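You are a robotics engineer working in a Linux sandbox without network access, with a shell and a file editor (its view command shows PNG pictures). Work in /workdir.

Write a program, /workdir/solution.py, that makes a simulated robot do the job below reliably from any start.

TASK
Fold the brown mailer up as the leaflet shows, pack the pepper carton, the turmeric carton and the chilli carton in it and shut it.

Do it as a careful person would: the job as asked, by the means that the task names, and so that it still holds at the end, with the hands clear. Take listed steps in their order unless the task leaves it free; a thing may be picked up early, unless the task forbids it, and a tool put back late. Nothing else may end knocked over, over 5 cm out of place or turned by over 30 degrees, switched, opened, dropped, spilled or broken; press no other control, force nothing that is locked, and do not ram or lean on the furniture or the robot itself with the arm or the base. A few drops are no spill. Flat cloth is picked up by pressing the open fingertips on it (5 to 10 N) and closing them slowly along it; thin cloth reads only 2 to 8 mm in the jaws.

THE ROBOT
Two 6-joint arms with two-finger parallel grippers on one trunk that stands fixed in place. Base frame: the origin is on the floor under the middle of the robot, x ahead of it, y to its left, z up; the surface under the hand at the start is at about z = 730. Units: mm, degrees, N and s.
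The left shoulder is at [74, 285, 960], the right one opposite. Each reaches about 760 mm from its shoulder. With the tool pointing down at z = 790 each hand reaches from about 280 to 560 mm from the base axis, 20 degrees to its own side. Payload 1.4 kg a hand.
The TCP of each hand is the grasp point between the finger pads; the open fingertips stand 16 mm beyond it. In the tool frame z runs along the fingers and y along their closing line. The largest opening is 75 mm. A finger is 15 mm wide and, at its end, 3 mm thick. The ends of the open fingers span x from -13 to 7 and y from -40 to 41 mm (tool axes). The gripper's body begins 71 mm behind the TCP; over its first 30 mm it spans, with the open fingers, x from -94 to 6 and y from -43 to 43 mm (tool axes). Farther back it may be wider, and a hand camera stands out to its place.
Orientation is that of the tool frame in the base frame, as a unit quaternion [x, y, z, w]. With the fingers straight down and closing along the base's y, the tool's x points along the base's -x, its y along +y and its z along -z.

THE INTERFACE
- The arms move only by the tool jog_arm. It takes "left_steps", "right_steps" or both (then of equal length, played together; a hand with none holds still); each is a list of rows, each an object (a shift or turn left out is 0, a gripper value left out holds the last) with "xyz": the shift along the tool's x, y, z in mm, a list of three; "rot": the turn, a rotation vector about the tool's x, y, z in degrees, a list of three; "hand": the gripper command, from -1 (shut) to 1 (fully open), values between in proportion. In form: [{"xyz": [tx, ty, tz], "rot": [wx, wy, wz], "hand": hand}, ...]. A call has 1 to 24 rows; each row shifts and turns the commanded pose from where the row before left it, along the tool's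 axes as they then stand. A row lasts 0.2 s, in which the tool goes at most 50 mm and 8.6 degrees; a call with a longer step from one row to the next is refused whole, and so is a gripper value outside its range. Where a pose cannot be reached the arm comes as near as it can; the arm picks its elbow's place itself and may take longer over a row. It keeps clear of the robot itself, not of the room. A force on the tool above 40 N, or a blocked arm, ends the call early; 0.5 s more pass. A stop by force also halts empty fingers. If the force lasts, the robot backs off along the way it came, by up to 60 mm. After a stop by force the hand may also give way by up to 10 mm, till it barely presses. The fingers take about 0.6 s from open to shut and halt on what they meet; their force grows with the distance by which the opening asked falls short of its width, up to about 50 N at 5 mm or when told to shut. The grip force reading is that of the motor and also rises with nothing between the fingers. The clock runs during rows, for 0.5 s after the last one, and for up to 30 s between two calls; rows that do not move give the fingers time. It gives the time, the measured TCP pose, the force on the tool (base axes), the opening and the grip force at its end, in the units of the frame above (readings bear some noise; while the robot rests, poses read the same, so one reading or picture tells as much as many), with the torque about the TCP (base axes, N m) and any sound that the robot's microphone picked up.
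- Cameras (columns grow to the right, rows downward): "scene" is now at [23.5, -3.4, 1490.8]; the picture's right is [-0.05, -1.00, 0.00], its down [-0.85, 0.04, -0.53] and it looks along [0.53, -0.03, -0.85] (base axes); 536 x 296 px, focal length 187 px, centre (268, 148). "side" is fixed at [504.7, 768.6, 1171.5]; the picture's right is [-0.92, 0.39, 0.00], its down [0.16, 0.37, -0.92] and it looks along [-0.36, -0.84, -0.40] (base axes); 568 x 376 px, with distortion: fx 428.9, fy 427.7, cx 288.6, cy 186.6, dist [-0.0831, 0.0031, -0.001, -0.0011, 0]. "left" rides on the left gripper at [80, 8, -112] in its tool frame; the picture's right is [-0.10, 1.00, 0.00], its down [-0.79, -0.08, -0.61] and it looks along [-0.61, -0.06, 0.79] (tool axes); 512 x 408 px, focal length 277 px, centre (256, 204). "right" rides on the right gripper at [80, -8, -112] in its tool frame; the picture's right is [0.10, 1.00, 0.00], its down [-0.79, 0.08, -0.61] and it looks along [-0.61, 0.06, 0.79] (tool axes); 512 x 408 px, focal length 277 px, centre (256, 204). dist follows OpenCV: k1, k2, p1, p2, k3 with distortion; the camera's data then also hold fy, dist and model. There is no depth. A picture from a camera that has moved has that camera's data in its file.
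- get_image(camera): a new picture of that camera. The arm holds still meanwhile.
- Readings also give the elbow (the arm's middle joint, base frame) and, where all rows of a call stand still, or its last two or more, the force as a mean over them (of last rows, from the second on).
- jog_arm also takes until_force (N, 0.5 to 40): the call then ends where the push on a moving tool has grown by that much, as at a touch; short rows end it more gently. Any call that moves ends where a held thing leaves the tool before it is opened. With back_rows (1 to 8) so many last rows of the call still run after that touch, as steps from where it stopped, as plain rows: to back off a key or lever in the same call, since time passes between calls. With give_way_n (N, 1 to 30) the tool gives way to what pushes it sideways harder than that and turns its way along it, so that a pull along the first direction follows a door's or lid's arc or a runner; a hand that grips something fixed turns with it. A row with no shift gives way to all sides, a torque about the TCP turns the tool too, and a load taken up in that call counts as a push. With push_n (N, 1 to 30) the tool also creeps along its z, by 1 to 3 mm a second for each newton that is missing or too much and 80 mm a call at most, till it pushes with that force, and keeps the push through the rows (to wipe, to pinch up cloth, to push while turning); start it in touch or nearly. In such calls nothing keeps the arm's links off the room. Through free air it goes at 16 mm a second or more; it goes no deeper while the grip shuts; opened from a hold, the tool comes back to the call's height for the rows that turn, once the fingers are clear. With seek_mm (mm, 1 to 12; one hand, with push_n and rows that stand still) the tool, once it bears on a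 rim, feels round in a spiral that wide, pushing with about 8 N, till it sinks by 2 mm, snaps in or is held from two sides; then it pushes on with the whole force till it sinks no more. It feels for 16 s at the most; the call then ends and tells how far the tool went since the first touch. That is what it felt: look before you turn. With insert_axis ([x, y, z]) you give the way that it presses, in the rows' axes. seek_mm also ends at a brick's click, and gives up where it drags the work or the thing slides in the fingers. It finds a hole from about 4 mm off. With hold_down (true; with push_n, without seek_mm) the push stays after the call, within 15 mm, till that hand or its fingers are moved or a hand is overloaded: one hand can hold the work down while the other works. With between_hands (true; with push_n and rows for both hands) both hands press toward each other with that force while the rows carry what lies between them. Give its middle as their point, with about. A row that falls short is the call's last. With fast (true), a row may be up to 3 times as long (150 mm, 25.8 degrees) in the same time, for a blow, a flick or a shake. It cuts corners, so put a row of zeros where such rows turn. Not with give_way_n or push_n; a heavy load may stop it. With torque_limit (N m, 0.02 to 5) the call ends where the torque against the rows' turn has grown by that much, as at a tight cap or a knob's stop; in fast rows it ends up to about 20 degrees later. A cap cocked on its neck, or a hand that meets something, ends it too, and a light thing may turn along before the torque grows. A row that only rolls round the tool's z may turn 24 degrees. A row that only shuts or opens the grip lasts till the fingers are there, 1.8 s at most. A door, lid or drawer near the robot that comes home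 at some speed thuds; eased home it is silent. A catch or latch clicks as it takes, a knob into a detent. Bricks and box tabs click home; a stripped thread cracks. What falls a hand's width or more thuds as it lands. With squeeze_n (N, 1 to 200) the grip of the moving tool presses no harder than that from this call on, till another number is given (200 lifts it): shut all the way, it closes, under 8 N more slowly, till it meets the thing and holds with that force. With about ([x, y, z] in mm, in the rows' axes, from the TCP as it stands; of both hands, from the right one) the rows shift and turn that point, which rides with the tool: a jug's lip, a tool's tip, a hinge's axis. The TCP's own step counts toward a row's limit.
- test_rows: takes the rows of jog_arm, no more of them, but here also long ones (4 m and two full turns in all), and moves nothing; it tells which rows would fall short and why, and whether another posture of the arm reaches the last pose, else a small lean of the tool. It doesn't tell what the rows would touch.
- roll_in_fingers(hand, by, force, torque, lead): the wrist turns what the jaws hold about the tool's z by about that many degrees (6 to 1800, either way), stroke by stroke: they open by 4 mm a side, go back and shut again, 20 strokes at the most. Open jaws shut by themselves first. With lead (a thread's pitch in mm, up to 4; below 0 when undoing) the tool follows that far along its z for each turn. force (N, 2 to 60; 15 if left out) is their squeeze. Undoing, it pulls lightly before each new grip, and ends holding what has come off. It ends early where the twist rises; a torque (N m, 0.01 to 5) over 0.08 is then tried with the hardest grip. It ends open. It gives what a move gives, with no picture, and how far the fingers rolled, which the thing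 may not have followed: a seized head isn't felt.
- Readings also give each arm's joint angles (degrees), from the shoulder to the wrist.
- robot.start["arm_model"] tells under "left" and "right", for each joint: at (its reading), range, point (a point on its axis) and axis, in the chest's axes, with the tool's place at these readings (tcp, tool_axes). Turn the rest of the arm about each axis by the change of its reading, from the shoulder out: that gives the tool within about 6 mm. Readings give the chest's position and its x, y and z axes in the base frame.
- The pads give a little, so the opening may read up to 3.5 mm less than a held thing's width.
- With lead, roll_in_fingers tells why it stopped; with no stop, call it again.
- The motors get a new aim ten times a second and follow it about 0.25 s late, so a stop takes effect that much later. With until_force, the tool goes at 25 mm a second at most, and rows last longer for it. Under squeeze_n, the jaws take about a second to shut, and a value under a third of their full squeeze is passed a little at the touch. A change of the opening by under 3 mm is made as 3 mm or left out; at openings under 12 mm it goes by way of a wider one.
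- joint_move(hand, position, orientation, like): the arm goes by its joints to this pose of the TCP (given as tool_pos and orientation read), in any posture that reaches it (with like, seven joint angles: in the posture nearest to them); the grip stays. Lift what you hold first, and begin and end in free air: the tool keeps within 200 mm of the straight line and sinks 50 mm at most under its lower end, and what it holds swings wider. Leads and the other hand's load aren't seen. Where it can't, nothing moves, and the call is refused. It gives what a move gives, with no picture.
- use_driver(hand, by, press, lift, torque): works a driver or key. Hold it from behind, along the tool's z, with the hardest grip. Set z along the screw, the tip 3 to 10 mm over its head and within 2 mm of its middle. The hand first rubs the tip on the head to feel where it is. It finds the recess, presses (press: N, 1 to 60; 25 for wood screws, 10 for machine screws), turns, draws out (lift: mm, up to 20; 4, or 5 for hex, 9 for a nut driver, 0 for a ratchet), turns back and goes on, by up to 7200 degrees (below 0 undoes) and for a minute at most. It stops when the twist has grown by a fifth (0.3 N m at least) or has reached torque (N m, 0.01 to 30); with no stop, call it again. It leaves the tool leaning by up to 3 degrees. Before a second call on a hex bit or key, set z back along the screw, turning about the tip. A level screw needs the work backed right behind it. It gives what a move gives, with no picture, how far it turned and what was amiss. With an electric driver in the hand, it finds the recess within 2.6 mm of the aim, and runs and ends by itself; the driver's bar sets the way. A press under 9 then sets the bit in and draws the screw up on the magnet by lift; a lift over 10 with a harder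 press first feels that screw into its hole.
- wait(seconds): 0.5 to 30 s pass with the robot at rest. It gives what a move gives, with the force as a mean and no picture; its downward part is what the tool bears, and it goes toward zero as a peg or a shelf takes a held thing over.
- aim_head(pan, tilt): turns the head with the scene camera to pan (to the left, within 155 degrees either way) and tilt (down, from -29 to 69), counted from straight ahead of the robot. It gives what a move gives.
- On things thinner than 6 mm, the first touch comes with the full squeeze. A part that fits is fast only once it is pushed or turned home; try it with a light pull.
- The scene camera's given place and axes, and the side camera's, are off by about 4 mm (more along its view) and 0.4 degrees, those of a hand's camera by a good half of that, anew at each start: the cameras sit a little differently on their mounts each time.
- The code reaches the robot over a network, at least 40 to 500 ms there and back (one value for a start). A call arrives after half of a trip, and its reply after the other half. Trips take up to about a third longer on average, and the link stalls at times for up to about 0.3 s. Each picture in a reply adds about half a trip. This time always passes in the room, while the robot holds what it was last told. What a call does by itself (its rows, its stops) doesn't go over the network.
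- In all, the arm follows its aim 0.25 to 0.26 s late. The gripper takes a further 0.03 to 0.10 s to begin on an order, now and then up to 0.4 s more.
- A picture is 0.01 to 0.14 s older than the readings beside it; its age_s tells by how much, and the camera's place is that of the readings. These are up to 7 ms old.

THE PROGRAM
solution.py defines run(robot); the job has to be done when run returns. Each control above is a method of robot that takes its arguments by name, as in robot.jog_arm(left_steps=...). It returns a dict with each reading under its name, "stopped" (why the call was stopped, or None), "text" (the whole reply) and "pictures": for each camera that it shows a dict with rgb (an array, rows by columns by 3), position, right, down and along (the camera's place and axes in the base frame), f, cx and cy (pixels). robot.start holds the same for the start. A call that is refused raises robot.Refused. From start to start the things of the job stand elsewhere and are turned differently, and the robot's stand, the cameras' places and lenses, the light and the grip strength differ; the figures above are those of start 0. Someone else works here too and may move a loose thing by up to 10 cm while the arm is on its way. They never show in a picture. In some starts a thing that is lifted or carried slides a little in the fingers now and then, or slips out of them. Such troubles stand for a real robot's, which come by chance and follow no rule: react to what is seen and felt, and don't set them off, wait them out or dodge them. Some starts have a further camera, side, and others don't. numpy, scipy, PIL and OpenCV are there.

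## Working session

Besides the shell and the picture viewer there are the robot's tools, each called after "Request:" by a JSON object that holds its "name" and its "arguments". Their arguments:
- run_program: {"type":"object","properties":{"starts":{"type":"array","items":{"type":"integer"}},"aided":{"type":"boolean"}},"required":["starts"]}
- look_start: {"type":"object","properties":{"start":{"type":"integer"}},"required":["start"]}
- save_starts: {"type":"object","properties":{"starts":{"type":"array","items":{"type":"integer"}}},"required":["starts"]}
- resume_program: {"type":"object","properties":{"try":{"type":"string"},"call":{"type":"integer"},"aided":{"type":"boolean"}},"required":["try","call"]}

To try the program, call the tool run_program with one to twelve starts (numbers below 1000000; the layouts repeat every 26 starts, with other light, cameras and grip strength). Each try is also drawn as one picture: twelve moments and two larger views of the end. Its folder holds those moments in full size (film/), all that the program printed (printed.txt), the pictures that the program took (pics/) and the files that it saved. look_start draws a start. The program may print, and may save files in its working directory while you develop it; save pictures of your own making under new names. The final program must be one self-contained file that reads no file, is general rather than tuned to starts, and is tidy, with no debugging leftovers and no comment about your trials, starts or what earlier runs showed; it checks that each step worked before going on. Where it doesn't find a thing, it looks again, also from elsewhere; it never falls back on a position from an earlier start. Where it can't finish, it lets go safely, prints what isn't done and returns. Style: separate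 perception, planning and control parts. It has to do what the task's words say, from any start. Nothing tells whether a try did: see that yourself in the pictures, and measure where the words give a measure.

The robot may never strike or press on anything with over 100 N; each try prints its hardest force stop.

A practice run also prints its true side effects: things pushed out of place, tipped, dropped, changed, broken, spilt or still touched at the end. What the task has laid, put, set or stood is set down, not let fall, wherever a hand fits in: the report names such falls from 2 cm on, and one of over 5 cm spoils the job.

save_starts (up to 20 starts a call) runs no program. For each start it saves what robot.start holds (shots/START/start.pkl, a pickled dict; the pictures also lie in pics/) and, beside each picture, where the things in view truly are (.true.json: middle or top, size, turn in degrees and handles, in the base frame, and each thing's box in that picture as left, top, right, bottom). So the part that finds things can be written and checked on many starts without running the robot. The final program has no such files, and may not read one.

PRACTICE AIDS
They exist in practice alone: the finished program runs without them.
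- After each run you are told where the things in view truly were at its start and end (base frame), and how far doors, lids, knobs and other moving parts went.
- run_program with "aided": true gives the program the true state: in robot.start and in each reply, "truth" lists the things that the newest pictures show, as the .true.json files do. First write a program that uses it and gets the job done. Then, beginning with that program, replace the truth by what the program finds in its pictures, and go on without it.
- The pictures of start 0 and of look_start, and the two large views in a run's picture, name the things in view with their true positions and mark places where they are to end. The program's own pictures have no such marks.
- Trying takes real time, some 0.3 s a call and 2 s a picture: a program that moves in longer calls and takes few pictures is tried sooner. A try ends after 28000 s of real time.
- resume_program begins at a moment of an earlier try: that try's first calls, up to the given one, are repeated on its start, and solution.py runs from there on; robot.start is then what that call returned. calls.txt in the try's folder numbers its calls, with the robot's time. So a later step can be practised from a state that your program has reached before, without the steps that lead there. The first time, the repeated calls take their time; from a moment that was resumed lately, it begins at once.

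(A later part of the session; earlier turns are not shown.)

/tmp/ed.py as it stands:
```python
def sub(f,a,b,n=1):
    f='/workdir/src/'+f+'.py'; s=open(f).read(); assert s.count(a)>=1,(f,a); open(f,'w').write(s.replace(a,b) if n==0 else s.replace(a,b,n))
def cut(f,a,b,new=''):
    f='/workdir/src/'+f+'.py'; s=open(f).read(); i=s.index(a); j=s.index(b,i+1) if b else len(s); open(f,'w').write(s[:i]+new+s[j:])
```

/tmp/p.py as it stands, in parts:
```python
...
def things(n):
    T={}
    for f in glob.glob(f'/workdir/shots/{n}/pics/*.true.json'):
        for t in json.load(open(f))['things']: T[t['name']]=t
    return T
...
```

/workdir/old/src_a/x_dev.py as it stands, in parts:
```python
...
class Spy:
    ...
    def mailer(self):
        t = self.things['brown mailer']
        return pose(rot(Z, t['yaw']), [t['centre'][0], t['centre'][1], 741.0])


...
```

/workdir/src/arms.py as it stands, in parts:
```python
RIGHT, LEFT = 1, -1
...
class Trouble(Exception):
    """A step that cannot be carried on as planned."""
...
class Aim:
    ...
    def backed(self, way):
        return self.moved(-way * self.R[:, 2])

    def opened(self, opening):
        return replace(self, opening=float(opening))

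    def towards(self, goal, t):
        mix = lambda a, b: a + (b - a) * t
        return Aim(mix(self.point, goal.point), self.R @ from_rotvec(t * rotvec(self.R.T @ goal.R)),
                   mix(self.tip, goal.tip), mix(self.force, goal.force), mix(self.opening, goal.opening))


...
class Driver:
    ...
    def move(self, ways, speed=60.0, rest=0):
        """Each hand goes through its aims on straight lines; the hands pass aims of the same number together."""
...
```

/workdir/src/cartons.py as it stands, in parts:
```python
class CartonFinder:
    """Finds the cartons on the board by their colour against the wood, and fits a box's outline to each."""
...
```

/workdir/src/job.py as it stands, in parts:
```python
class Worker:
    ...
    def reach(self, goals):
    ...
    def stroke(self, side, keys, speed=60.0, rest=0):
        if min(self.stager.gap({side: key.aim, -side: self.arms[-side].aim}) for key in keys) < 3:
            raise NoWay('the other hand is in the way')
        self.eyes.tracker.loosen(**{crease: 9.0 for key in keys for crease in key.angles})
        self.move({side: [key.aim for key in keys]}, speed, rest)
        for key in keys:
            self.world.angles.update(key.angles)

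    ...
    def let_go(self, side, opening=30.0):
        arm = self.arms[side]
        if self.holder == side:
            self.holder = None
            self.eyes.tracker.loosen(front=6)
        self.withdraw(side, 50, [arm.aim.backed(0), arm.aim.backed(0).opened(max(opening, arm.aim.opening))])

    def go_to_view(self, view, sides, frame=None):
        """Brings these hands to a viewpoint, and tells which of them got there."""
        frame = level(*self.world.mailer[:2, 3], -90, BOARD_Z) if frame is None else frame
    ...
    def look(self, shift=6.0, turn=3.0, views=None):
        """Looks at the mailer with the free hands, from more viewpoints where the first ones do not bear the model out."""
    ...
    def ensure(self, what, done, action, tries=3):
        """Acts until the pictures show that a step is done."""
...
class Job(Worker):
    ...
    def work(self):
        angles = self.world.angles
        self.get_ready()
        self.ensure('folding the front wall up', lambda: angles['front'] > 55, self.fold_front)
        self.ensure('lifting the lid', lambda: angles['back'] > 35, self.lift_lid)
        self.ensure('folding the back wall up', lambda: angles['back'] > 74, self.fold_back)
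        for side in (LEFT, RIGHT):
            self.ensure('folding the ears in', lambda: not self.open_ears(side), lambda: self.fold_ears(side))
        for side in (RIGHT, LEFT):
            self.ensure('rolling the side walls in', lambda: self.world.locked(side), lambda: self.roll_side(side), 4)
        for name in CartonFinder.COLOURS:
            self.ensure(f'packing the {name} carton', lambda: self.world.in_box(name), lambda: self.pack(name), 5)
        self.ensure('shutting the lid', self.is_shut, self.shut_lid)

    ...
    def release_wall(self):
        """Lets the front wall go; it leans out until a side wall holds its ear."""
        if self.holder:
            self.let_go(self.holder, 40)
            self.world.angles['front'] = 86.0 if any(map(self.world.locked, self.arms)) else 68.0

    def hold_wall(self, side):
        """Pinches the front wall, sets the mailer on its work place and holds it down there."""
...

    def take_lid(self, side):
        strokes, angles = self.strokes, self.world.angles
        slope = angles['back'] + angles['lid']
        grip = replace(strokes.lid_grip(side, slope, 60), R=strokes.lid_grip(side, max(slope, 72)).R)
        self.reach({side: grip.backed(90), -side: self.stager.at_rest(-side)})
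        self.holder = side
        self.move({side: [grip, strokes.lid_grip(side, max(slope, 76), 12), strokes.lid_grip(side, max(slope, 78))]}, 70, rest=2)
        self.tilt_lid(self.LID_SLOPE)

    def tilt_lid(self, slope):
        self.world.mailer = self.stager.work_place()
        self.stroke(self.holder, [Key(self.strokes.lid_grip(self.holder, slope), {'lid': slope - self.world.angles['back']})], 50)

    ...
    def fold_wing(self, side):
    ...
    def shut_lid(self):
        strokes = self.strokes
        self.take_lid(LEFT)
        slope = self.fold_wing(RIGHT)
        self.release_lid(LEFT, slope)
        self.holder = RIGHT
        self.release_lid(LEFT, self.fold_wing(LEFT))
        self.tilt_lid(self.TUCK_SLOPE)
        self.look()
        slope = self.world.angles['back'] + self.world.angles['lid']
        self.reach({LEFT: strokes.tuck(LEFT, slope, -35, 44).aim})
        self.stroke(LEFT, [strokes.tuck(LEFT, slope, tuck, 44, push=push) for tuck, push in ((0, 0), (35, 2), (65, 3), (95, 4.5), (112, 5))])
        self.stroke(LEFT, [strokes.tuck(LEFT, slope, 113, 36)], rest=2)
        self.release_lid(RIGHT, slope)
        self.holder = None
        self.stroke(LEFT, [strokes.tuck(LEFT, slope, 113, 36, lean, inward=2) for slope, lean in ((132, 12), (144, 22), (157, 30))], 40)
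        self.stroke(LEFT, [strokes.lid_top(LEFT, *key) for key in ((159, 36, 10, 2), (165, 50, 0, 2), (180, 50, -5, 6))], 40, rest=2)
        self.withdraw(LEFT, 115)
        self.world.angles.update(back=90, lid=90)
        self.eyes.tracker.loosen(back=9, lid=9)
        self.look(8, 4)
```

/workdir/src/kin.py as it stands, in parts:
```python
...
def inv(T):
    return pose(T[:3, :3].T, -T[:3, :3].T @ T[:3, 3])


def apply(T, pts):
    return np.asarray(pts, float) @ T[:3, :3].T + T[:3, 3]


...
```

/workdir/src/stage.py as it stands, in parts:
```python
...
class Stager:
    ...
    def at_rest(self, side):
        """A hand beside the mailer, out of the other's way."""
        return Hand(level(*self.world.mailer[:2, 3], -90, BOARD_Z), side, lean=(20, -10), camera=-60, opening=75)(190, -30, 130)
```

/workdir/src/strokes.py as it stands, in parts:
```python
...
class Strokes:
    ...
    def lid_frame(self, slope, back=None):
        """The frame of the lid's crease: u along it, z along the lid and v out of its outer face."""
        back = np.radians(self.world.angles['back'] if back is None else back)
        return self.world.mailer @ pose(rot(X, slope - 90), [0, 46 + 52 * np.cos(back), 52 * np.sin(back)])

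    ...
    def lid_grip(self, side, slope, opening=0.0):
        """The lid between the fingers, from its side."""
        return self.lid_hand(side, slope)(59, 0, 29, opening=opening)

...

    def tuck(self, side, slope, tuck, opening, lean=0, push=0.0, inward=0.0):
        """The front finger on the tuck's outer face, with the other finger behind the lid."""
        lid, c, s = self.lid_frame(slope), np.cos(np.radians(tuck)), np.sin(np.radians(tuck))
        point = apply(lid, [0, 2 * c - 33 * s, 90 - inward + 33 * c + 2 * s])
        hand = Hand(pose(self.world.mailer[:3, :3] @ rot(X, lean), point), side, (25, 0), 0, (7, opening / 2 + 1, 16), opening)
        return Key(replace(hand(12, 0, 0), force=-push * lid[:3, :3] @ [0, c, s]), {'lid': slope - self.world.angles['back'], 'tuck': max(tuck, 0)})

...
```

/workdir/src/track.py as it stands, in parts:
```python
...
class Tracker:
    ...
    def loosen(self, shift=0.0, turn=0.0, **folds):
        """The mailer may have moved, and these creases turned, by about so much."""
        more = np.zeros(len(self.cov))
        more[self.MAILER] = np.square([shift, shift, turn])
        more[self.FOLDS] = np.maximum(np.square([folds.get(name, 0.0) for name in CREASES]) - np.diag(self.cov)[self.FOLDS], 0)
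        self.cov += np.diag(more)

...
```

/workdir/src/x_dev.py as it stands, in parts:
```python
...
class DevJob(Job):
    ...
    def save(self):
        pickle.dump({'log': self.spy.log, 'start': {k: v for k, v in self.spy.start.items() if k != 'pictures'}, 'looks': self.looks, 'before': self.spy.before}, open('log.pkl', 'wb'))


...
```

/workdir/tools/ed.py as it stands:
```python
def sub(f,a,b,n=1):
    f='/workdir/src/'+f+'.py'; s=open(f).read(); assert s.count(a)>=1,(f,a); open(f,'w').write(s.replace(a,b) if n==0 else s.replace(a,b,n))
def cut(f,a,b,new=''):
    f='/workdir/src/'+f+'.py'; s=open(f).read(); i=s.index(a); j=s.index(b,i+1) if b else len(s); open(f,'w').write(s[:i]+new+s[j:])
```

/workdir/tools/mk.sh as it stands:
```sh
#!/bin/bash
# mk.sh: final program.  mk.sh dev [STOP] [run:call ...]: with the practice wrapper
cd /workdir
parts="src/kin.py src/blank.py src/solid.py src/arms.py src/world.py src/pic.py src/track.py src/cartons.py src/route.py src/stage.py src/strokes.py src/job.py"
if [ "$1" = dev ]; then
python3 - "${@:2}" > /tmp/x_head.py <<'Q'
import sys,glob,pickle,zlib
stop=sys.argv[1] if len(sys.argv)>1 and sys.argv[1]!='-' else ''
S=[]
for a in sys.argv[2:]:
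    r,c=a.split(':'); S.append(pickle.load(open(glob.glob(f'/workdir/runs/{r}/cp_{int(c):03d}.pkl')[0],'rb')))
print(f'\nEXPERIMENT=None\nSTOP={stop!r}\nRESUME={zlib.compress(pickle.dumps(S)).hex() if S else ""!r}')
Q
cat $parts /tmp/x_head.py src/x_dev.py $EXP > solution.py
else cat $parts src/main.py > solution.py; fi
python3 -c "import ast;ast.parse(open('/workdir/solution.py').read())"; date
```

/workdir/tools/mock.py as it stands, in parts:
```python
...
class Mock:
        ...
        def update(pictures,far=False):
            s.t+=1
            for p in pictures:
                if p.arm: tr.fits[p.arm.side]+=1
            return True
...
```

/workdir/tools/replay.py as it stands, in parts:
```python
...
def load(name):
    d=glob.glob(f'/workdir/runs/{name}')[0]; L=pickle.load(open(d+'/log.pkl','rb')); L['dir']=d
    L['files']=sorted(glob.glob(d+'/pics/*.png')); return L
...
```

```bash
cd /workdir && sed -n 360,402p old/x_ops.py; tail -22 runs/031_start1/printed.txt | cut -c1-200; python3 - <<'E'
import pickle,glob,json
print(glob.glob('/workdir/runs/031_start1/*'))
E
```

```text
        self.say('released')

    def corner(self, side, slope, tuck, opening, lean, push=0.0, radius=33, back=90, inward=0.0):
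        """The front finger on the tuck's outer face, with the other finger behind the lid."""
        lid = self.lid_frame(back, slope)
        c, s = np.cos(np.radians(tuck)), np.sin(np.radians(tuck))
        point = apply(lid, [0, 2 * c - radius * s, 90 - inward + radius * c + 2 * s])
        hand = Hand(pose(self.world.mailer[:3, :3] @ rot(X, lean), point), side, lean=(25, 0), camera=0, opening=opening, tip=(7, opening / 2 + 1, 16))
        return Key(replace(hand(12, 0, 0), force=-push * lid[:3, :3] @ [0, c, s]), {'back': back, 'lid': slope - back, 'tuck': max(tuck, 0)})

    def close_lid(self, side):
        self.release_lid(side, 88, 94)
        self.shot('side')
        first = self.corner(side, 94, -35, 44, 0, back=88).aim
        self.move({-side: self.lid_grip(-side, 90, 118)})
        self.world.angles.update(back=90, lid=28)
        first = self.corner(side, 118, -35, 44, 0).aim
        self.reach({side: first})
        keys = [self.corner(side, 118, tuck, opening, 0, push) for tuck, opening, push in ((0, 44, 0), (35, 44, 2), (65, 44, 3), (95, 44, 4.5), (112, 42, 5))]
        self.stroke(side, keys, speed=60, tag='t118')
        self.shot('side')
        self.stroke(side, [self.corner(side, 118, 113, 36, 0, 0)], rest=2, tag='wedge')
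        self.shot('side')
        self.release_lid(-side, 90, 118)
        self.shot('side'); self.shot(self.arms[-side].name)
        self.stroke(side, [self.corner(side, slope, 113, 36, lean, inward=2) for slope, lean in ((132, 12), (144, 22))], speed=40, tag='entry')
        self.shot('side'); self.shot(self.arms[-side].name)
        self.stroke(side, [self.corner(side, 157, 113, 36, 30, inward=2)], speed=40, tag='in')
        self.shot('side'); self.shot(self.arms[-side].name)

        def top(slope, opening, lean, force=0.0):
            hand = Hand(pose(self.world.mailer[:3, :3] @ rot(X, lean), apply(self.lid_frame(90, slope), [0, 1.5, 58])), side, lean=(25, 0), camera=0,
                        opening=opening, tip=(7, -opening / 2 - 1, 16))
            return Key(replace(hand(12, 0, 0), force=-force * Z), {'lid': slope - 90, 'tuck': 120 - (slope - 157) * 30 / 23})

        self.stroke(side, [top(159, 36, 10, 2), top(165, 50, 0, 2)], speed=40, tag='down15')
        self.shot('side'); self.shot(self.arms[-side].name)
        self.stroke(side, [top(180, 50, -5, 6)], speed=40, rest=2, tag='shut')
        self.shot('side'); self.shot(self.arms[-side].name)
        self.withdraw(side, 60)
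        self.driver.wait(1)
        self.shot('side'); self.shot('left'); self.shot('right')

#34 332s back M364,6,-89 tilt2 wingR=88 |r [102.2  18.4  93. ] F[-2. -3.  2.]
#36 333s back M363,6,-90 tilt2 wingR=96 |r [79.8 11.7 92.1] F[ 1.  1. -1.]
#37 336s w180 M364,8,-89 tilt1 wingR=172 |r [58.7 43.6 83.5] F[-0. -2.  3.]
width 3.9
== checkpoint wingL 163
#39 340s released M365,9,-92 wingL=1
#41 345s w90 M364,9,-92 wingL=96 |l [79.5 12.1 93.2] F[ 2.  1. -1.]
#42 348s w180 M366,7,-91 wingL=172 lid=24 |l [56.6 49.6 89.2] F[ 1. -0.  7.]
width 4.4
== checkpoint close 168
#44 352s released M367,5,-89 lid=25 wingR=103
#48 360s t118 M369,6,-88 tilt1 back=70 lid=51 tuck=99 |r [ 18.3 -15.6 106.1] F[ 3. -6.  2.]
#50 362s wedge M370,6,-87 tuck=103 |r [ 16.3 -15.2 106.1] F[-2.  4.  2.]
#52 365s released M369,9,-87 wingL=103 lid=51 tuck=100
#55 368s entry M372,10,-87 lid=80 tuck=95 |r [ 14.5 -34.1  70.6] F[-2.  2.  2.]
#58 371s in M373,11,-87 lid=92 tuck=90 |r [ 13.8 -36.2  52.9] F[-0.  0.  4.]
#61 374s down15 M376,11,-88 front=91 lid=95 tuck=78 |r [15.2 -6.4 67.9] F[-1.  2.  3.]
#64 377s shut M376,11,-88 wingL=106 lid=97 wingR=106 tuck=78 |r [15.  -9.2 61.1] F[ 5. -4. 26.]
#65 377s   seen M376,11,-88 wingL=107 wingR=107
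#66 377s   seen M376,11,-88 wingL=108 wingR=108
#69 381s   seen M374,7,-89 lid=96
== checkpoint done 196
['/workdir/runs/031_start1/film', '/workdir/runs/031_start1/calls.txt', '/workdir/runs/031_start1/solution.py', '/workdir/runs/031_start1/cp_done.pkl', '/workdir/runs/031_start1/cp_wingL.pkl', '/workdir/runs/031_start1/cp_wingR.pkl', '/workdir/runs/031_start1/printed.txt', '/workdir/runs/031_start1/cp_end.pkl', '/workdir/runs/031_start1/cp_close.pkl', '/workdir/runs/031_start1/pics', '/workdir/runs/031_start1/log.pkl', '/workdir/runs/031_start1/film.png']
```

```bash
cd /workdir && python3 - <<'E'
import pickle
L=pickle.load(open('runs/031_start1/log.pkl','rb'))
log=L['log'] if isinstance(L,dict) else L
T={}
for c in log:
    r=c['reply']
    if r.get('heard'): print(r['time'],r['heard'])
    for t in r.get('truth') or []: T[t['name']]=(r.get('time'),t)
for n,(tm,t) in T.items(): print(tm,n,t['centre'],t.get('now'),t.get('size'),t.get('yaw'))
E
ls runs/031_start1/pics | tail -12
```

```text
None brown mailer [374.0, 7.0, 741.0] None [171.0, 92.0, 2.0] -89.0
None pepper carton [373.0, 58.0, 750.0] None [40.0, 62.0, 17.0] -91.0
232_side.json
232_side.png
233_left.json
233_left.png
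236_side.json
236_side.png
237_left.json
237_left.png
238_right.json
238_right.png
239_side.json
239_side.pngTraceback (most recent call last):
  File "<stdin>", line 9, in <module>
KeyError: 'centre'
```

```bash
cd /workdir && python3 - <<'E'
import pickle
L=pickle.load(open('runs/031_start1/log.pkl','rb'))
log=L['log'] if isinstance(L,dict) else L
T={}
for k,c in enumerate(log):
    r=c['reply']
    if r.get('heard'): print(r['time'],r['heard'])
    for t in r.get('truth') or []: T[t['name']]=(k,t)
for n,(tm,t) in T.items(): print(tm,n,{a:b for a,b in t.items() if a not in('name','box','handles')})
from PIL import Image
ims=[Image.open(f'runs/031_start1/pics/{n}.png').convert('RGB') for n in ('236_side','239_side')]
ims=[im.crop((150,100,430,300)).resize((700,500),Image.LANCZOS) for im in ims]
W=Image.new('RGB',(1400,500)); [W.paste(im,(700*k,0)) for k,im in enumerate(ims)]; W.save('v/a.png')
E
```

```text
71 brown mailer {'centre': [374.0, 7.0, 741.0], 'size': [171.0, 92.0, 2.0], 'yaw': -89.0, 'tilt': 0, 'foot_top_z': [740.0, 742.0]}
71 pepper carton {'centre': [373.0, 58.0, 750.0], 'size': [40.0, 62.0, 17.0], 'yaw': -91.0, 'tilt': 0, 'foot_top_z': [742.0, 759.0]}
69 brown mailer inside {'top': [378.0, 7.0, 742.0], 'size': [132.0, 66.0], 'yaw': -89.0}
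71 turmeric carton {'centre': [378.0, -44.0, 750.0], 'size': [40.0, 62.0, 17.0], 'yaw': -88.0, 'tilt': 0, 'foot_top_z': [742.0, 759.0]}
69 chilli carton {'centre': [375.0, 9.0, 750.0], 'size': [40.0, 62.0, 17.0], 'yaw': -87.0, 'tilt': 0, 'foot_top_z': [742.0, 759.0]}
71 brown mailer right wall top {'centre': [376.0, -77.0, 794.0], 'moves': 'turns', 'axis': [-1.0, -0.03, 0.0], 'pivot': [376.0, -79.0, 793.0], 'now': 78.2, 'shut_open': [90.0, 0.0]}
65 brown mailer right front ear {'centre': [352.0, -73.0, 765.0], 'moves': 'turns', 'axis': [0.01, 0.0, 1.0], 'pivot': [333.0, -74.0, 767.0], 'now': 89.4, 'shut_open': [90.0, 0.0]}
71 brown mailer right inner wall {'centre': [376.0, -74.0, 769.0], 'moves': 'turns', 'axis': [-1.0, -0.03, 0.0], 'pivot': [376.0, -74.0, 794.0], 'now': 100.8, 'shut_open': [90.0, 0.0]}
71 brown mailer right outer wall {'centre': [376.0, -79.0, 767.0], 'moves': 'turns', 'axis': [-1.0, -0.03, 0.0], 'pivot': [376.0, -79.0, 741.0], 'now': 89.5, 'shut_open': [90.0, 0.0]}
45 brown mailer right back ear {'centre': [407.0, -76.0, 773.0], 'moves': 'turns', 'axis': [-0.33, -0.03, -0.94], 'pivot': [427.0, -75.0, 768.0], 'now': 89.9, 'shut_open': [90.0, 0.0]}
71 brown mailer front wall {'centre': [328.0, 6.0, 767.0], 'moves': 'turns', 'axis': [-0.03, 1.0, 0.0], 'pivot': [328.0, 6.0, 741.0], 'now': 90.6, 'shut_open': [90.0, 0.0]}
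71 brown mailer right lid wing {'centre': [390.0, -64.0, 784.0], 'moves': 'turns', 'axis': [0.97, 0.02, -0.24], 'pivot': [397.0, -70.0, 801.0], 'now': 108.6, 'shut_open': [90.0, 0.0]}
53 brown mailer back wall {'centre': [424.0, 12.0, 766.0], 'moves': 'turns', 'axis': [0.06, -1.0, 0.0], 'pivot': [415.0, 11.0, 741.0], 'now': 70.0, 'shut_open': [90.0, 0.0]}
71 brown mailer left wall top {'centre': [372.0, 91.0, 794.0], 'moves': 'turns', 'axis': [1.0, 0.03, 0.0], 'pivot': [372.0, 93.0, 793.0], 'now': 75.6, 'shut_open': [90.0, 0.0]}
71 brown mailer left outer wall {'centre': [372.0, 93.0, 767.0], 'moves': 'turns', 'axis': [1.0, 0.03, 0.0], 'pivot': [372.0, 93.0, 741.0], 'now': 89.6, 'shut_open': [90.0, 0.0]}
71 brown mailer lid {'centre': [394.0, 8.0, 801.0], 'moves': 'turns', 'axis': [0.03, -1.0, 0.0], 'pivot': [437.0, 9.0, 790.0], 'now': 95.9, 'shut_open': [90.0, 0.0]}
71 brown mailer left inner wall {'centre': [372.0, 88.0, 769.0], 'moves': 'turns', 'axis': [1.0, 0.03, 0.0], 'pivot': [372.0, 89.0, 794.0], 'now': 103.4, 'shut_open': [90.0, 0.0]}
71 brown mailer left lid wing {'centre': [387.0, 79.0, 784.0], 'moves': 'turns', 'axis': [-0.97, -0.02, 0.24], 'pivot': [393.0, 85.0, 801.0], 'now': 108.6, 'shut_open': [90.0, 0.0]}
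71 brown mailer left back ear {'centre': [407.0, 91.0, 770.0], 'moves': 'turns', 'axis': [0.34, 0.01, 0.94], 'pivot': [427.0, 92.0, 766.0], 'now': 89.8, 'shut_open': [90.0, 0.0]}
50 sample parcel work board {'centre': [449.0, 53.0, 735.0], 'size': [900.0, 360.0, 10.0], 'yaw': -45.0, 'tilt': 0, 'foot_top_z': [730.0, 740.0]}
71 brown mailer tuck flap {'centre': [340.0, 6.0, 791.0], 'moves': 'turns', 'axis': [0.03, -1.0, 0.0], 'pivot': [350.0, 6.0, 812.0], 'now': 78.0, 'shut_open': [90.0, 0.0]}
71 brown mailer left front ear {'centre': [346.0, 90.0, 765.0], 'moves': 'turns', 'axis': [-0.01, 0.0, -1.0], 'pivot': [326.0, 89.0, 767.0], 'now': 89.4, 'shut_open': [90.0, 0.0]}
```

View /workdir/v/a.png

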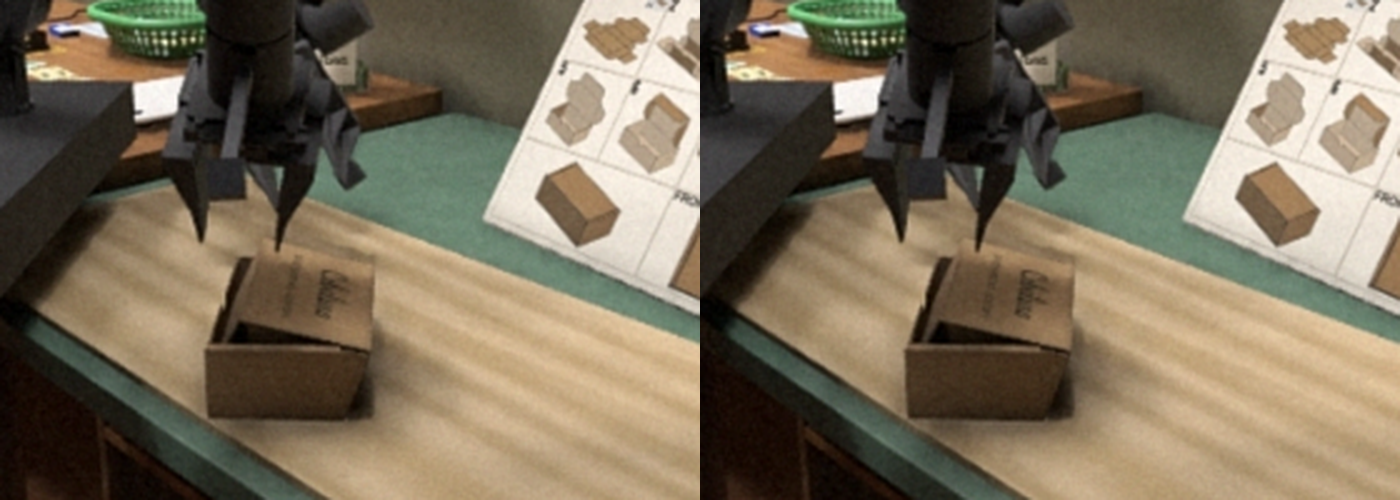

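```bash
cd /workdir/tools && python3 - <<'E'
from ed import *
sub('job',"""        for name in CartonFinder.COLOURS:
            self.ensure(f'packing""","""        self.ensure('standing the back wall up', lambda: angles['back'] > 84, self.stand_back)
        for name in CartonFinder.COLOURS:
            self.ensure(f'packing""")
cut('job',"    def take_lid(self, side):","    def tilt_lid","""    def take_lid(self, side, others=None):
        strokes, angles = self.strokes, self.world.angles
        slope = angles['back'] + angles['lid']
        grip = replace(strokes.lid_grip(side, slope, 60), R=strokes.lid_grip(side, max(slope, 72)).R)
        self.reach({side: grip.backed(90), **(others or {})})
        self.move({side: [grip, strokes.lid_grip(side, max(slope, 76), 12), strokes.lid_grip(side, max(slope, 78))]}, 70, rest=2)
        if self.arms[side].width < 0.6:
            raise Trouble('the lid is not between the fingers')

    def stand_back(self):
        \"\"\"Pushes the back wall upright between the side walls, and leans the lid back out of the way.\"\"\"
        self.hold_wall(RIGHT)
        self.take_lid(LEFT)
        self.world.angles.update(back=90, lid=-9)
        upright = self.strokes.lid_grip(LEFT, 72)
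        self.move({LEFT: [upright, replace(upright, force=-5 * self.world.mailer[:3, 1])]}, 40, rest=2)
        self.move({LEFT: [upright, upright.opened(40), upright.opened(40).backed(90)]}, 70)
        self.release_wall()
        self.eyes.tracker.loosen(back=9, lid=9)
        self.look()

""")
sub('job',"""        self.take_lid(LEFT)
        slope = self.fold_wing(RIGHT)
""","""        self.take_lid(LEFT, {RIGHT: self.stager.at_rest(RIGHT)})
        self.holder = LEFT
        self.tilt_lid(self.LID_SLOPE)
        slope = self.fold_wing(RIGHT)
""")
sub('job',"""        self.holder = None
        self.stroke(LEFT, [strokes.tuck(LEFT, slope, 113, 36, lean""","""        self.holder = None
        way = strokes.wing_spread(RIGHT, slope)
        self.reach({RIGHT: way[0]})
        self.move({RIGHT: way[1:]}, 60)
        self.reach({RIGHT: self.stager.at_rest(RIGHT)})
        self.stroke(LEFT, [strokes.tuck(LEFT, slope, 113, 36, lean""")
sub('strokes',"""    def tuck(self, side, slope, tuck""","""    def wing_spread(self, side, slope):
        \"\"\"A fingertip's way inside a wing that stands too far in, out to the side with it, and away.\"\"\"
        hand, lid = self.hand(side, lean=(25, -48), camera=-90), inv(self.world.mailer) @ self.lid_frame(slope)
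        inside, outside = (hand(*apply(lid, [u, -28, 58])) for u in (54, 80))
        return [inside.backed(45), inside, outside, outside.towards(inside, 0.5), outside.towards(inside, 0.5).backed(45)]

    def tuck(self, side, slope, tuck""")
E
cd /workdir && tools/mk.sh dev && ALL=1 START=7 python3 tools/mock.py 2>&1 | sed -n '/standing the back/,$p' | cut -c1-200
```

```text
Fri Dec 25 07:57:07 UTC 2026
== standing the back wall up
 344s hold_wall/pinch_wall  r[front:f2:-4] 
 345s hold_wall/pinch_wall  r[front:f2:-4] 
 347s stand_back/hold_wall  r[front:f2:-5 fearR:f3:4 outerR:f4:5 topR:f3:1 innerR:f3:1] 
 348s go_to_view/reach  r[front:f2:-5 fearR:f3:4 outerR:f4:5 topR:f3:1 innerR:f3:1] 
 351s go_to_view/reach  r[front:f2:-5 fearR:f3:4 outerR:f4:5 topR:f3:1 innerR:f3:1] 
 354s take_lid/reach  r[front:f2:-5 fearR:f3:4 outerR:f4:5 topR:f3:1 innerR:f3:1] 
 358s stand_back/take_lid  r[front:f2:-5 fearR:f3:4 outerR:f4:5 topR:f3:1 innerR:f3:1] l[lid:f2:-0 wingL:f4:-6] 
 360s work/stand_back  r[front:f2:-5 fearR:f3:4 outerR:f4:5 topR:f3:1 innerR:f3:1] l[lid:f1:-3 wingL:f4:-4] 
 362s work/stand_back  r[front:f2:-5 fearR:f3:4 outerR:f4:5 topR:f3:1 innerR:f3:1] 
== packing the pepper carton
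 379s take_carton/pull_carton  l[pepper:f0:-0] 
 390s pack/take_carton  l[pepper:f0:1] 
 401s pack/lower_carton  l[lid:body:-1] 
 402s work/pack       l[lid:body:-1 tuck:body:5] 
 404s work/pack       l[lid:body:-1 tuck:body:5] 
== packing the turmeric carton
 420s pack/take_carton  r[turmeric:f0:1] 
 434s work/pack       r[pepper:f1:5] 
 435s work/pack       r[pepper:f0:-0] 
== packing the chilli carton
 452s pack/take_carton  r[chilli:f0:1] 
 464s work/pack       r[turmeric:f1:4] 
 466s work/pack       r[innerR:f4:4 turmeric:f0:-0] 
== shutting the lid
 480s shut_lid/take_lid  l[lid:f0:-0 wingL:f1:-0] 
 482s shut_lid/tilt_lid.0  l[lid:f0:-0 wingL:f1:-0] 
 484s go_to_view/reach  l[lid:f0:-0 wingL:f1:-0] 
 486s go_to_view/reach  l[lid:f0:-0 wingL:f1:-0] 
 490s fold_wing/reach  l[lid:f0:-0 wingL:f1:-0] 
 492s shut_lid/fold_wing.0  l[lid:f0:-0 wingL:f1:-0] 
 492s shut_lid/fold_wing.1  r[wingR:f1:-2] l[lid:f0:-0 wingL:f1:-0] 
 493s shut_lid/fold_wing.2  r[wingR:f0:3] l[lid:f0:-0 wingL:f1:-0] 
 493s shut_lid/fold_wing.3  r[wingR:f0:3] l[lid:f0:-0 wingL:f1:-0] 
 494s shut_lid/fold_wing.0  r[wingR:f0:-1] l[lid:f0:-0 wingL:f1:-0] 
 495s shut_lid/fold_wing.1  r[wingR:f0:2] l[lid:f0:-0 wingL:f1:-0] 
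 495s shut_lid/fold_wing.2  r[wingR:f0:3] l[lid:f0:-0 wingL:f1:-0] 
 496s shut_lid/fold_wing.3  r[lid:f0:-0 wingR:f0:-2] l[lid:f0:-0 wingL:f1:-0] 
 499s shut_lid/release_lid  r[lid:f0:-0 wingR:f0:-2] 
 503s go_to_view/reach  r[lid:f0:-0 wingR:f0:-2] 
 505s go_to_view/reach  r[lid:f0:-0 wingR:f0:-2] 
 510s fold_wing/reach  r[lid:f0:-0 wingR:f0:-2] 
 511s shut_lid/fold_wing.0  r[lid:f0:-0 wingR:f0:-2] 
 512s shut_lid/fold_wing.1  r[lid:f0:-0 wingR:f0:-2] l[wingL:f1:-2] 
 512s shut_lid/fold_wing.2  r[lid:f0:-0 wingR:f0:-2] l[wingL:f0:2] 
 513s shut_lid/fold_wing.3  r[lid:f0:-0 wingR:f0:-2] l[wingL:f0:2] 
 514s shut_lid/fold_wing.0  r[lid:f0:-0 wingR:f0:-2] l[wingL:f0:-2] 
 515s shut_lid/fold_wing.1  r[lid:f0:-0 wingR:f0:-2] l[wingL:f0:1] 
 515s shut_lid/fold_wing.2  r[lid:f0:-0 wingR:f0:-2] l[wingL:f0:3] 
 515s shut_lid/fold_wing.3  r[lid:f0:-0 wingR:f0:-2] l[lid:f0:-0 wingL:f0:-2] 
 518s shut_lid/release_lid  r[lid:f0:-0 wingR:f0:-2] 
 520s shut_lid/tilt_lid.0  r[lid:f2:-0 wingR:f0:-2] 
 523s go_to_view/reach  r[lid:f2:-0 wingR:f0:-2] 
 526s go_to_view/reach  r[lid:f2:-0 wingR:f0:-2] 
 530s shut_lid/reach  r[lid:f2:-0 wingR:f0:-2] 
 531s work/shut_lid.0  r[lid:f2:-0 wingR:f0:-2] l[tuck:f0:4] 
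 531s work/shut_lid.1  r[lid:f2:-0 wingR:f0:-2] l[tuck:f0:4] 
 532s work/shut_lid.2  r[lid:f2:-0 wingR:f0:-2] l[tuck:f0:4] 
 532s work/shut_lid.3  r[lid:f2:-0 wingR:f0:-2] l[tuck:f0:1] 
 532s work/shut_lid.4  r[lid:f2:-0 wingR:f0:-2] l[tuck:f1:2] 
 534s work/shut_lid.0  r[lid:f2:-0 wingR:f0:-2] l[tuck:f0:4] 
 536s shut_lid/release_lid  l[tuck:f0:4] 
 540s shut_lid/reach  l[tuck:f0:4]   !!rm=2j3
 544s work/shut_lid   l[tuck:f0:4]   !!rm=2j3
 546s shut_lid/reach  l[tuck:f0:4] 
 547s work/shut_lid.0  l[lid:f0:4 tuck:f0:2] 
 548s work/shut_lid.1  l[lid:f0:3 tuck:f0:2] 
 549s work/shut_lid.2  l[lid:f0:0 tuck:f0:2] 
 551s work/shut_lid.0  l[lid:f0:3 tuck:f0:5] 
 551s work/shut_lid.1  l[lid:f0:3] 
 552s work/shut_lid.2  l[lid:f0:2] 
ALL DONE 557.8999999999927
cpu 26
```

```bash
cd /workdir && cat > /tmp/e1.py <<'E'
def EXPERIMENT(job):
    job.ensure('standing the back wall up', lambda: job.world.angles['back'] > 84, job.stand_back, 1)
    job.ensure('shutting the lid', job.is_shut, job.shut_lid, 1)
E
EXP=/tmp/e1.py tools/mk.sh dev - 039_start7:213
```

```text
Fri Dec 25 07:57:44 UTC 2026
```

Request:
{"name": "resume_program", "arguments": {"try": "039_start7", "call": 213, "aided": true}}

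```text
start 7: the program ran to its end; ended at 485 s after 16 calls; force stops 0; side effects: none; picture: runs/040_start7/film.png
truly, at the start (base frame, mm): brown mailer middle [401.0, -66.0, 741.0], turned -45.0 degrees; pepper carton middle [216.0, 96.0, 748.0], turned 106.0 degrees; brown mailer inside top [404.0, -63.0, 742.0], turned -45.0 degrees; turmeric carton middle [538.0, -317.0, 748.0], turned 134.0 degrees; chilli carton middle [593.0, -133.0, 748.0], turned 124.0 degrees; brown mailer left wall top middle [302.0, 34.0, 741.0], turned to -0.0 degrees (shut 90.0, open 0.0); brown mailer left inner wall middle [282.0, 53.0, 741.0], turned to -0.0 degrees (shut 90.0, open 0.0); brown mailer left outer wall middle [322.0, 13.0, 741.0], turned to 0.0 degrees (shut 90.0, open 0.0); brown mailer left front ear middle [278.0, -42.0, 741.0], turned to -0.0 degrees (shut 90.0, open 0.0); brown mailer left back ear middle [378.0, 57.0, 741.0], turned to 0.0 degrees (shut 90.0, open 0.0); brown mailer right front ear middle [424.0, -188.0, 741.0], turned to -0.0 degrees (shut 90.0, open 0.0); brown mailer front wall middle [350.0, -116.0, 741.0], turned to 0.0 degrees (shut 90.0, open 0.0); brown mailer left lid wing middle [434.0, 104.0, 741.0], turned to 0.0 degrees (shut 90.0, open 0.0); brown mailer back wall middle [452.0, -15.0, 741.0], turned to -0.0 degrees (shut 90.0, open 0.0); sample parcel work board middle [449.0, -18.0, 735.0], turned -45.0 degrees; brown mailer right outer wall middle [480.0, -145.0, 741.0], turned to 0.0 degrees (shut 90.0, open 0.0)
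truly, at the end (base frame, mm): brown mailer middle [371.0, -16.0, 741.0], turned -88.0 degrees; pepper carton middle [377.0, 34.0, 750.0], turned 92.0 degrees; brown mailer inside top [375.0, -16.0, 742.0], turned -88.0 degrees; turmeric carton middle [376.0, -11.0, 750.0], turned 92.0 degrees; chilli carton middle [376.0, -63.0, 750.0], turned 92.0 degrees; brown mailer left wall top middle [368.0, 67.0, 793.0], turned to 88.2 degrees (shut 90.0, open 0.0); brown mailer right wall top middle [373.0, -100.0, 793.0], turned to 86.9 degrees (shut 90.0, open 0.0); brown mailer right lid wing middle [436.0, -102.0, 838.0], turned to 56.5 degrees (shut 90.0, open 0.0); brown mailer right front ear middle [347.0, -101.0, 765.0], turned to 89.4 degrees (shut 90.0, open 0.0); brown mailer left front ear middle [342.0, 66.0, 765.0], turned to 89.4 degrees (shut 90.0, open 0.0); brown mailer left lid wing middle [446.0, 83.0, 833.0], turned to -0.7 degrees (shut 90.0, open 0.0); brown mailer left inner wall middle [368.0, 65.0, 768.0], turned to 91.0 degrees (shut 90.0, open 0.0); brown mailer right inner wall middle [373.0, -97.0, 768.0], turned to 92.3 degrees (shut 90.0, open 0.0); brown mailer left outer wall middle [368.0, 70.0, 767.0], turned to 89.4 degrees (shut 90.0, open 0.0); brown mailer right outer wall middle [373.0, -102.0, 767.0], turned to 89.4 degrees (shut 90.0, open 0.0); brown mailer left back ear middle [405.0, 69.0, 771.0], turned to 89.2 degrees (shut 90.0, open 0.0)
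truly, parts that move: brown mailer left wall top turns from 90 (shut) to 0 (open) degrees: -0 at the start, -1 to 91.1 on the way, 88.2 at the end; brown mailer left inner wall turns from 90 (shut) to 0 (open) degrees: -0 at the start, -0 to 100.7 on the way, 91 at the end; brown mailer left outer wall turns from 90 (shut) to 0 (open) degrees: 0 at the start, -0.1 to 90.5 on the way, 89.4 at the end; brown mailer left front ear turns from 90 (shut) to 0 (open) degrees: -0 at the start, -6 to 172 on the way, 89.4 at the end; brown mailer left back ear turns from 90 (shut) to 0 (open) degrees: 0 at the start, -41.9 to 172 on the way, 89.2 at the end; brown mailer right front ear turns from 90 (shut) to 0 (open) degrees: -0 at the start, -16.7 to 172 on the way, 89.4 at the end; brown mailer front wall turns from 90 (shut) to 0 (open) degrees: 0 at the start, 0 to 146.7 on the way, 90.1 at the end; brown mailer left lid wing turns from 90 (shut) to 0 (open) degrees: 0 at the start, -7.8 to 0 on the way, -0.7 at the end
#213 454s standing the back wall up
CRASH ensure:1732 < ensure:2235 < EXPERIMENT:2263 < run:2254 Failure('standing the back wall up')
```

```bash
cd /workdir; cat runs/040_start7/trace.txt | cut -c1-220; cat > tools/ang.py <<'E'
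# ang.py run name... : true angles / poses by call
import pickle,sys
L=pickle.load(open(f'/workdir/runs/{sys.argv[1]}/log.pkl','rb')); last={}
for k,c in enumerate(L['log']):
    r=c['reply']; s=''
    for t in r.get('truth') or []:
        for n in sys.argv[2:]:
            if t['name'].endswith(n):
                v=t.get('now',(t.get('centre'),t.get('yaw')))
                if last.get(n)!=v: s+=f' {n}={v}'; last[n]=v
    if s or r.get('heard'): print(L['before']+k+1,c['call'],r.get('time'),s,r.get('heard') or '')
E
python3 tools/ang.py 040_start7 'back wall' 'mailer lid' 'front wall'; ls runs/040_start7/pics
```

```text
#213 454s == standing the back wall up
#214 457s pinch_wall/reach M375,-13,-89 topL=88 innerL=91 outerL=89 fearL=89 bearL=89 fearR=89 front=89 back=66 outerR=89 innerR=92 topR=87 lid=8 bearR=89 wingR=56
#215 460s hold_wall/pinch_wall M375,-13,-89 |r [ 47 -47  39] F[ 1 -1  2] w1
#216 462s hold_wall/pinch_wall M372,-16,-89 |r [ 53 -50  40] F[-2  1 -0] w1
#217 462s stand_back/hold_wall M372,-16,-89 |r [ 46 -45  38] F[-1  1 10] w1
#218 464s go_to_view/reach M372,-16,-89
#220 467s go_to_view/reach M372,-16,-89
#221 467s look0 ll 0.86 0.3s dM[ 3.8  2.2 -0.2]
#222 470s take_lid/reach M372,-16,-89
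#223 473s stand_back/take_lid M372,-17,-89 lid=11 |l [58 73 76] F[-0  2  0] w1
#224 475s action2/stand_back M371,-16,-88 tilt2 front=92 lid=6 |l [59 64 80] F[3 6 0] w1
#225 478s action2/stand_back M371,-16,-88 tilt1 |l [145  64 109] F[-2 -5  2] w40
#226 480s withdraw/shift M371,-16,-88 |r [ 81 -50  78] F[ 0  0 -1] w40
#227 484s go_to_view/reach M371,-16,-88
#229 484s look1 rl 0.88 2.7s dM[ 3.2  1.  -0.5] innerL=91:+4 front?=90:+0 back?=68:-2 lid?=6:+3
214 jog_arm 457.3  front wall=89.3 back wall=66.3 mailer lid=7.9 
215 jog_arm 460.3  front wall=89.5 
223 jog_arm 472.7  front wall=89.4 mailer lid=10.8 
224 jog_arm 474.8  front wall=91.5 mailer lid=6.4 
225 jog_arm 477.8  front wall=90.2 back wall=67.7 
226 jog_arm 479.7  front wall=90.1 
253_left.json
253_left.png
259_left.json
259_left.png
261_left.json
261_left.png
269_right.json
269_right.png
270_left.json
270_left.png
```

```bash
cd /workdir && python3 tools/ang.py 039_start7 'back wall' 'mailer lid' 'front wall' 'right front ear' 'right back ear' 'left front ear' 'left back ear' 'right outer wall' 'left outer wall' 'right wall top' | awk '$1>=90 && $1<=215' | sed 's/jog_arm //; s/right /R/g; s/left /L/g; s/ wall//g; s/mailer //' | cut -c1-170
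```

```text
90 188.0  lid=9.6 Rfront ear=-3.4 front=53.4 
93 197.3  back=92.0 
94 200.3  Rfront ear=-3.5 front=88.6 back=87.4 Rback ear=-18.3 lid=9.0 
95 201.3  front=89.2 back=87.3 
96 202.3  front=89.4 Router=0.1 
101 211.9  Lback ear=-18.3 Louter=0.5 
102 217.1  Lback ear=172.0 front=90.0 back=68.7 Louter=0.0 lid=8.9 Lfront ear=-3.5 
103 219.1  front=89.4 Lback ear=90.2 back=73.8 Rback ear=-17.6 
104 223.8  Rback ear=-17.5 
105 228.2  Lfront ear=172.0 front=89.3 Lback ear=90.1 
106 230.2  Lfront ear=90.8 
107 232.7  front=89.4 Lfront ear=90.7 
111 241.0  front=70.8 
113 246.6  Lfront ear=90.6 front=88.9 Louter=0.2 Lback ear=90.0 back=75.7 lid=8.6 
114 247.6  front=89.0 back=75.8 
115 248.6  front=90.2 back=75.9 
118 252.8  Rfront ear=-3.7 lid=8.5 
120 258.6  Rback ear=-17.2 
121 263.8  Rback ear=156.9 front=90.0 back=59.2 lid=7.7 
122 265.7  Rback ear=81.4 back=69.0 
123 270.5  Lback ear=89.9 
124 275.0  Rfront ear=172.0 front=90.1 Rback ear=81.3 back=69.2 
125 277.0  Rfront ear=90.8 
128 281.8  Rfront ear=90.7 
130 288.1  Louter=0.1 
131 291.5  Rwall top=10.2 Louter=0.9 Router=26.4 back=69.9 
132 295.1  Rwall top=90.2 Rfront ear=90.8 Router=90.5 Rback ear=90.0 
133 298.4  Rwall top=76.3 Router=90.6 Rfront ear=94.3 Rback ear=90.4 front=90.0 
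134 300.4  Rwall top=71.7 Router=90.2 Rfront ear=89.6 Rback ear=89.7 front=90.1 
135 302.4  front=90.0 back=66.2 
136 303.9  Rwall top=88.7 Router=90.5 Rfront ear=89.9 Rback ear=90.2 back=66.3 click
137 305.7  Rwall top=87.0 Router=89.8 Rback ear=89.3 Louter=0.5 
138 307.5  Lfront ear=90.5 
142 319.0  lid=8.0 
143 322.2  Rfront ear=89.4 Router=89.5 Rback ear=89.2 
150 332.0  Router=89.4 
151 335.4  Louter=21.3 
152 339.0  Louter=90.4 Lfront ear=90.6 front=89.7 Lback ear=90.0 
153 342.4  Louter=90.5 Lfront ear=90.7 Lback ear=90.9 front=89.6 
154 344.6  Lback ear=90.1 
155 346.6  Rwall top=86.9 
156 348.2  Lfront ear=89.9 front=88.8 Rfront ear=89.3 
157 349.4  Lback ear=90.2 Rfront ear=89.4 click
158 351.4  Louter=90.1 Lfront ear=90.0 Lback ear=89.6 front=89.0 
163 363.8  Rback ear=89.1 
164 367.9  lid=7.9 
169 377.1  Lback ear=89.5 
174 383.9  Louter=89.7 Lback ear=89.3 front=89.1 
175 385.5  front=89.2 Lfront ear=89.4 Louter=89.5 Lback ear=89.2 
184 403.5  Louter=89.4 
192 418.4  front=89.3 
193 420.5  Lback ear=89.1 
208 448.5  Router=89.5 Rback ear=89.2 
209 450.1  Router=89.4 
215 464.5  lid=10.3 
```

```bash
cd /workdir && cat > /tmp/e1.py <<'E'
def EXPERIMENT(job):
    job.hold_wall(RIGHT)
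    job.take_lid(LEFT)
    job.world.angles.update(back=80, lid=0)
    up = job.strokes.lid_grip(LEFT, 82)
    hold = job.arms[RIGHT].aim
    v = job.world.mailer[:3, 1]
    for f in (3, 7, 12, 18, 0):
        job.move({LEFT: replace(up, force=-f * v - 0.6 * f * Z), RIGHT: replace(hold, force=f * v - 8 * Z)}, 40, rest=2)
        for c in ('scene', 'right', 'left'):
            job.robot.get_image(camera=c)
        A = job.spy.angles()
        print(f, {k: A[k] for k in ('back', 'lid', 'front', 'bearL', 'bearR', 'topL', 'topR', 'outerL', 'outerR')}, job.spy.things['brown mailer']['tilt'], job.spy.things['brown mailer lid']['pivot'], job.spy.things['brown mailer']['centre'], job.arms[LEFT].force)
E
EXP=/tmp/e1.py tools/mk.sh dev - 039_start7:213
```

```text
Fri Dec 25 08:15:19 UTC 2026
```

Request:
{"name": "resume_program", "arguments": {"try": "039_start7", "call": 213, "aided": true}}

```text
start 7: the program ran to its end; ended at 486 s after 30 calls; force stops 0; side effects: parcel front is still touched; parcel lid is still touched; parcel left dust is still touched; picture: runs/041_start7/film.png
truly, at the start (base frame, mm): brown mailer middle [401.0, -66.0, 741.0], turned -45.0 degrees; pepper carton middle [216.0, 96.0, 748.0], turned 106.0 degrees; brown mailer inside top [404.0, -63.0, 742.0], turned -45.0 degrees; turmeric carton middle [538.0, -317.0, 748.0], turned 134.0 degrees; chilli carton middle [593.0, -133.0, 748.0], turned 124.0 degrees; brown mailer left wall top middle [302.0, 34.0, 741.0], turned to -0.0 degrees (shut 90.0, open 0.0); brown mailer left inner wall middle [282.0, 53.0, 741.0], turned to -0.0 degrees (shut 90.0, open 0.0); brown mailer left outer wall middle [322.0, 13.0, 741.0], turned to 0.0 degrees (shut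 90.0, open 0.0); brown mailer left front ear middle [278.0, -42.0, 741.0], turned to -0.0 degrees (shut 90.0, open 0.0); brown mailer left back ear middle [378.0, 57.0, 741.0], turned to 0.0 degrees (shut 90.0, open 0.0); brown mailer right front ear middle [424.0, -188.0, 741.0], turned to -0.0 degrees (shut 90.0, open 0.0); brown mailer front wall middle [350.0, -116.0, 741.0], turned to 0.0 degrees (shut 90.0, open 0.0); brown mailer left lid wing middle [434.0, 104.0, 741.0], turned to 0.0 degrees (shut 90.0, open 0.0); brown mailer back wall middle [452.0, -15.0, 741.0], turned to -0.0 degrees (shut 90.0, open 0.0); sample parcel work board middle [449.0, -18.0, 735.0], turned -45.0 degrees; brown mailer right outer wall middle [480.0, -145.0, 741.0], turned to 0.0 degrees (shut 90.0, open 0.0)
truly, at the end (base frame, mm): brown mailer middle [369.0, -18.0, 742.0], turned -88.0 degrees; pepper carton middle [375.0, 32.0, 752.0], turned 92.0 degrees; brown mailer inside top [373.0, -18.0, 743.0], turned -88.0 degrees; turmeric carton middle [374.0, -13.0, 752.0], turned 92.0 degrees; brown mailer left lid wing middle [435.0, 81.0, 838.0], turned to -1.1 degrees (shut 90.0, open 0.0); brown mailer front wall middle [323.0, -19.0, 767.0], turned to 90.9 degrees (shut 90.0, open 0.0); brown mailer right wall top middle [370.0, -102.0, 794.0], turned to 85.8 degrees (shut 90.0, open 0.0); brown mailer right outer wall middle [371.0, -104.0, 768.0], turned to 89.4 degrees (shut 90.0, open 0.0); brown mailer left back ear middle [401.0, 67.0, 773.0], turned to 89.7 degrees (shut 90.0, open 0.0); brown mailer left wall top middle [365.0, 66.0, 794.0], turned to 86.1 degrees (shut 90.0, open 0.0); brown mailer lid middle [438.0, -15.0, 837.0], turned to 12.0 degrees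 (shut 90.0, open 0.0); brown mailer left inner wall middle [365.0, 63.0, 769.0], turned to 93.1 degrees (shut 90.0, open 0.0); brown mailer right back ear middle [407.0, -100.0, 773.0], turned to 89.7 degrees (shut 90.0, open 0.0); brown mailer left outer wall middle [365.0, 68.0, 768.0], turned to 89.4 degrees (shut 90.0, open 0.0); brown mailer back wall middle [423.0, -16.0, 768.0], turned to 69.1 degrees (shut 90.0, open 0.0); brown mailer tuck flap middle [447.0, -15.0, 904.0], turned to 0.1 degrees (shut 90.0, open 0.0)
truly, parts that move: brown mailer left wall top turns from 90 (shut) to 0 (open) degrees: -0 at the start, -0 to 88.2 on the way, 86.1 at the end; brown mailer left inner wall turns from 90 (shut) to 0 (open) degrees: -0 at the start, -0 to 93.1 on the way, 93.1 at the end; brown mailer left outer wall turns from 90 (shut) to 0 (open) degrees: 0 at the start, 0 to 89.5 on the way, 89.4 at the end; brown mailer left front ear turns from 90 (shut) to 0 (open) degrees: -0 at the start, -0 to 89.4 on the way, 89.4 at the end; brown mailer left back ear turns from 90 (shut) to 0 (open) degrees: 0 at the start, 0 to 89.7 on the way, 89.7 at the end; brown mailer right front ear turns from 90 (shut) to 0 (open) degrees: -0 at the start, -0 to 89.4 on the way, 89.4 at the end; brown mailer front wall turns from 90 (shut) to 0 (open) degrees: 0 at the start, 0 to 91.5 on the way, 90.9 at the end; brown mailer left lid wing turns from 90 (shut) to 0 (open) degrees: 0 at the start, -1.2 to 0 on the way, -1.1 at the end
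3 {'back': 67.3, 'lid': 13.9, 'front': 91.5, 'bearL': 89.2, 'bearR': 89.2, 'topL': 88.2, 'topR': 86.9, 'outerL': 89.5, 'outerR': 89.5} 2 [435.0, -14.0, 793.0] [371.0, -16.0, 743.0] [ 6.2  0.4 -1.2]
7 {'back': 68.1, 'lid': 13.4, 'front': 91.5, 'bearL': 89.2, 'bearR': 89.2, 'topL': 88.2, 'topR': 86.9, 'outerL': 89.4, 'outerR': 89.5} 2 [434.0, -14.0, 792.0] [370.0, -16.0, 742.0] [5.4 2.1 1. ]
12 {'back': 68.7, 'lid': 13.8, 'front': 91.2, 'bearL': 89.2, 'bearR': 89.2, 'topL': 87.8, 'topR': 86.9, 'outerL': 89.4, 'outerR': 89.4} 0 [433.0, -14.0, 790.0] [368.0, -17.0, 741.0] [6.9 1.6 4.4]
18 {'back': 69.1, 'lid': 13.9, 'front': 91.1, 'bearL': 89.6, 'bearR': 89.6, 'topL': 86.3, 'topR': 86.0, 'outerL': 89.4, 'outerR': 89.4} 0 [432.0, -14.0, 790.0] [368.0, -17.0, 741.0] [11.5  2.8  7.2]
0 {'back': 69.1, 'lid': 12.0, 'front': 90.9, 'bearL': 89.7, 'bearR': 89.7, 'topL': 86.1, 'topR': 85.8, 'outerL': 89.4, 'outerR': 89.4} 1 [432.0, -16.0, 792.0] [369.0, -18.0, 742.0] [ 0.4 -1.9 -2.6]
ALL DONE 485.2
```

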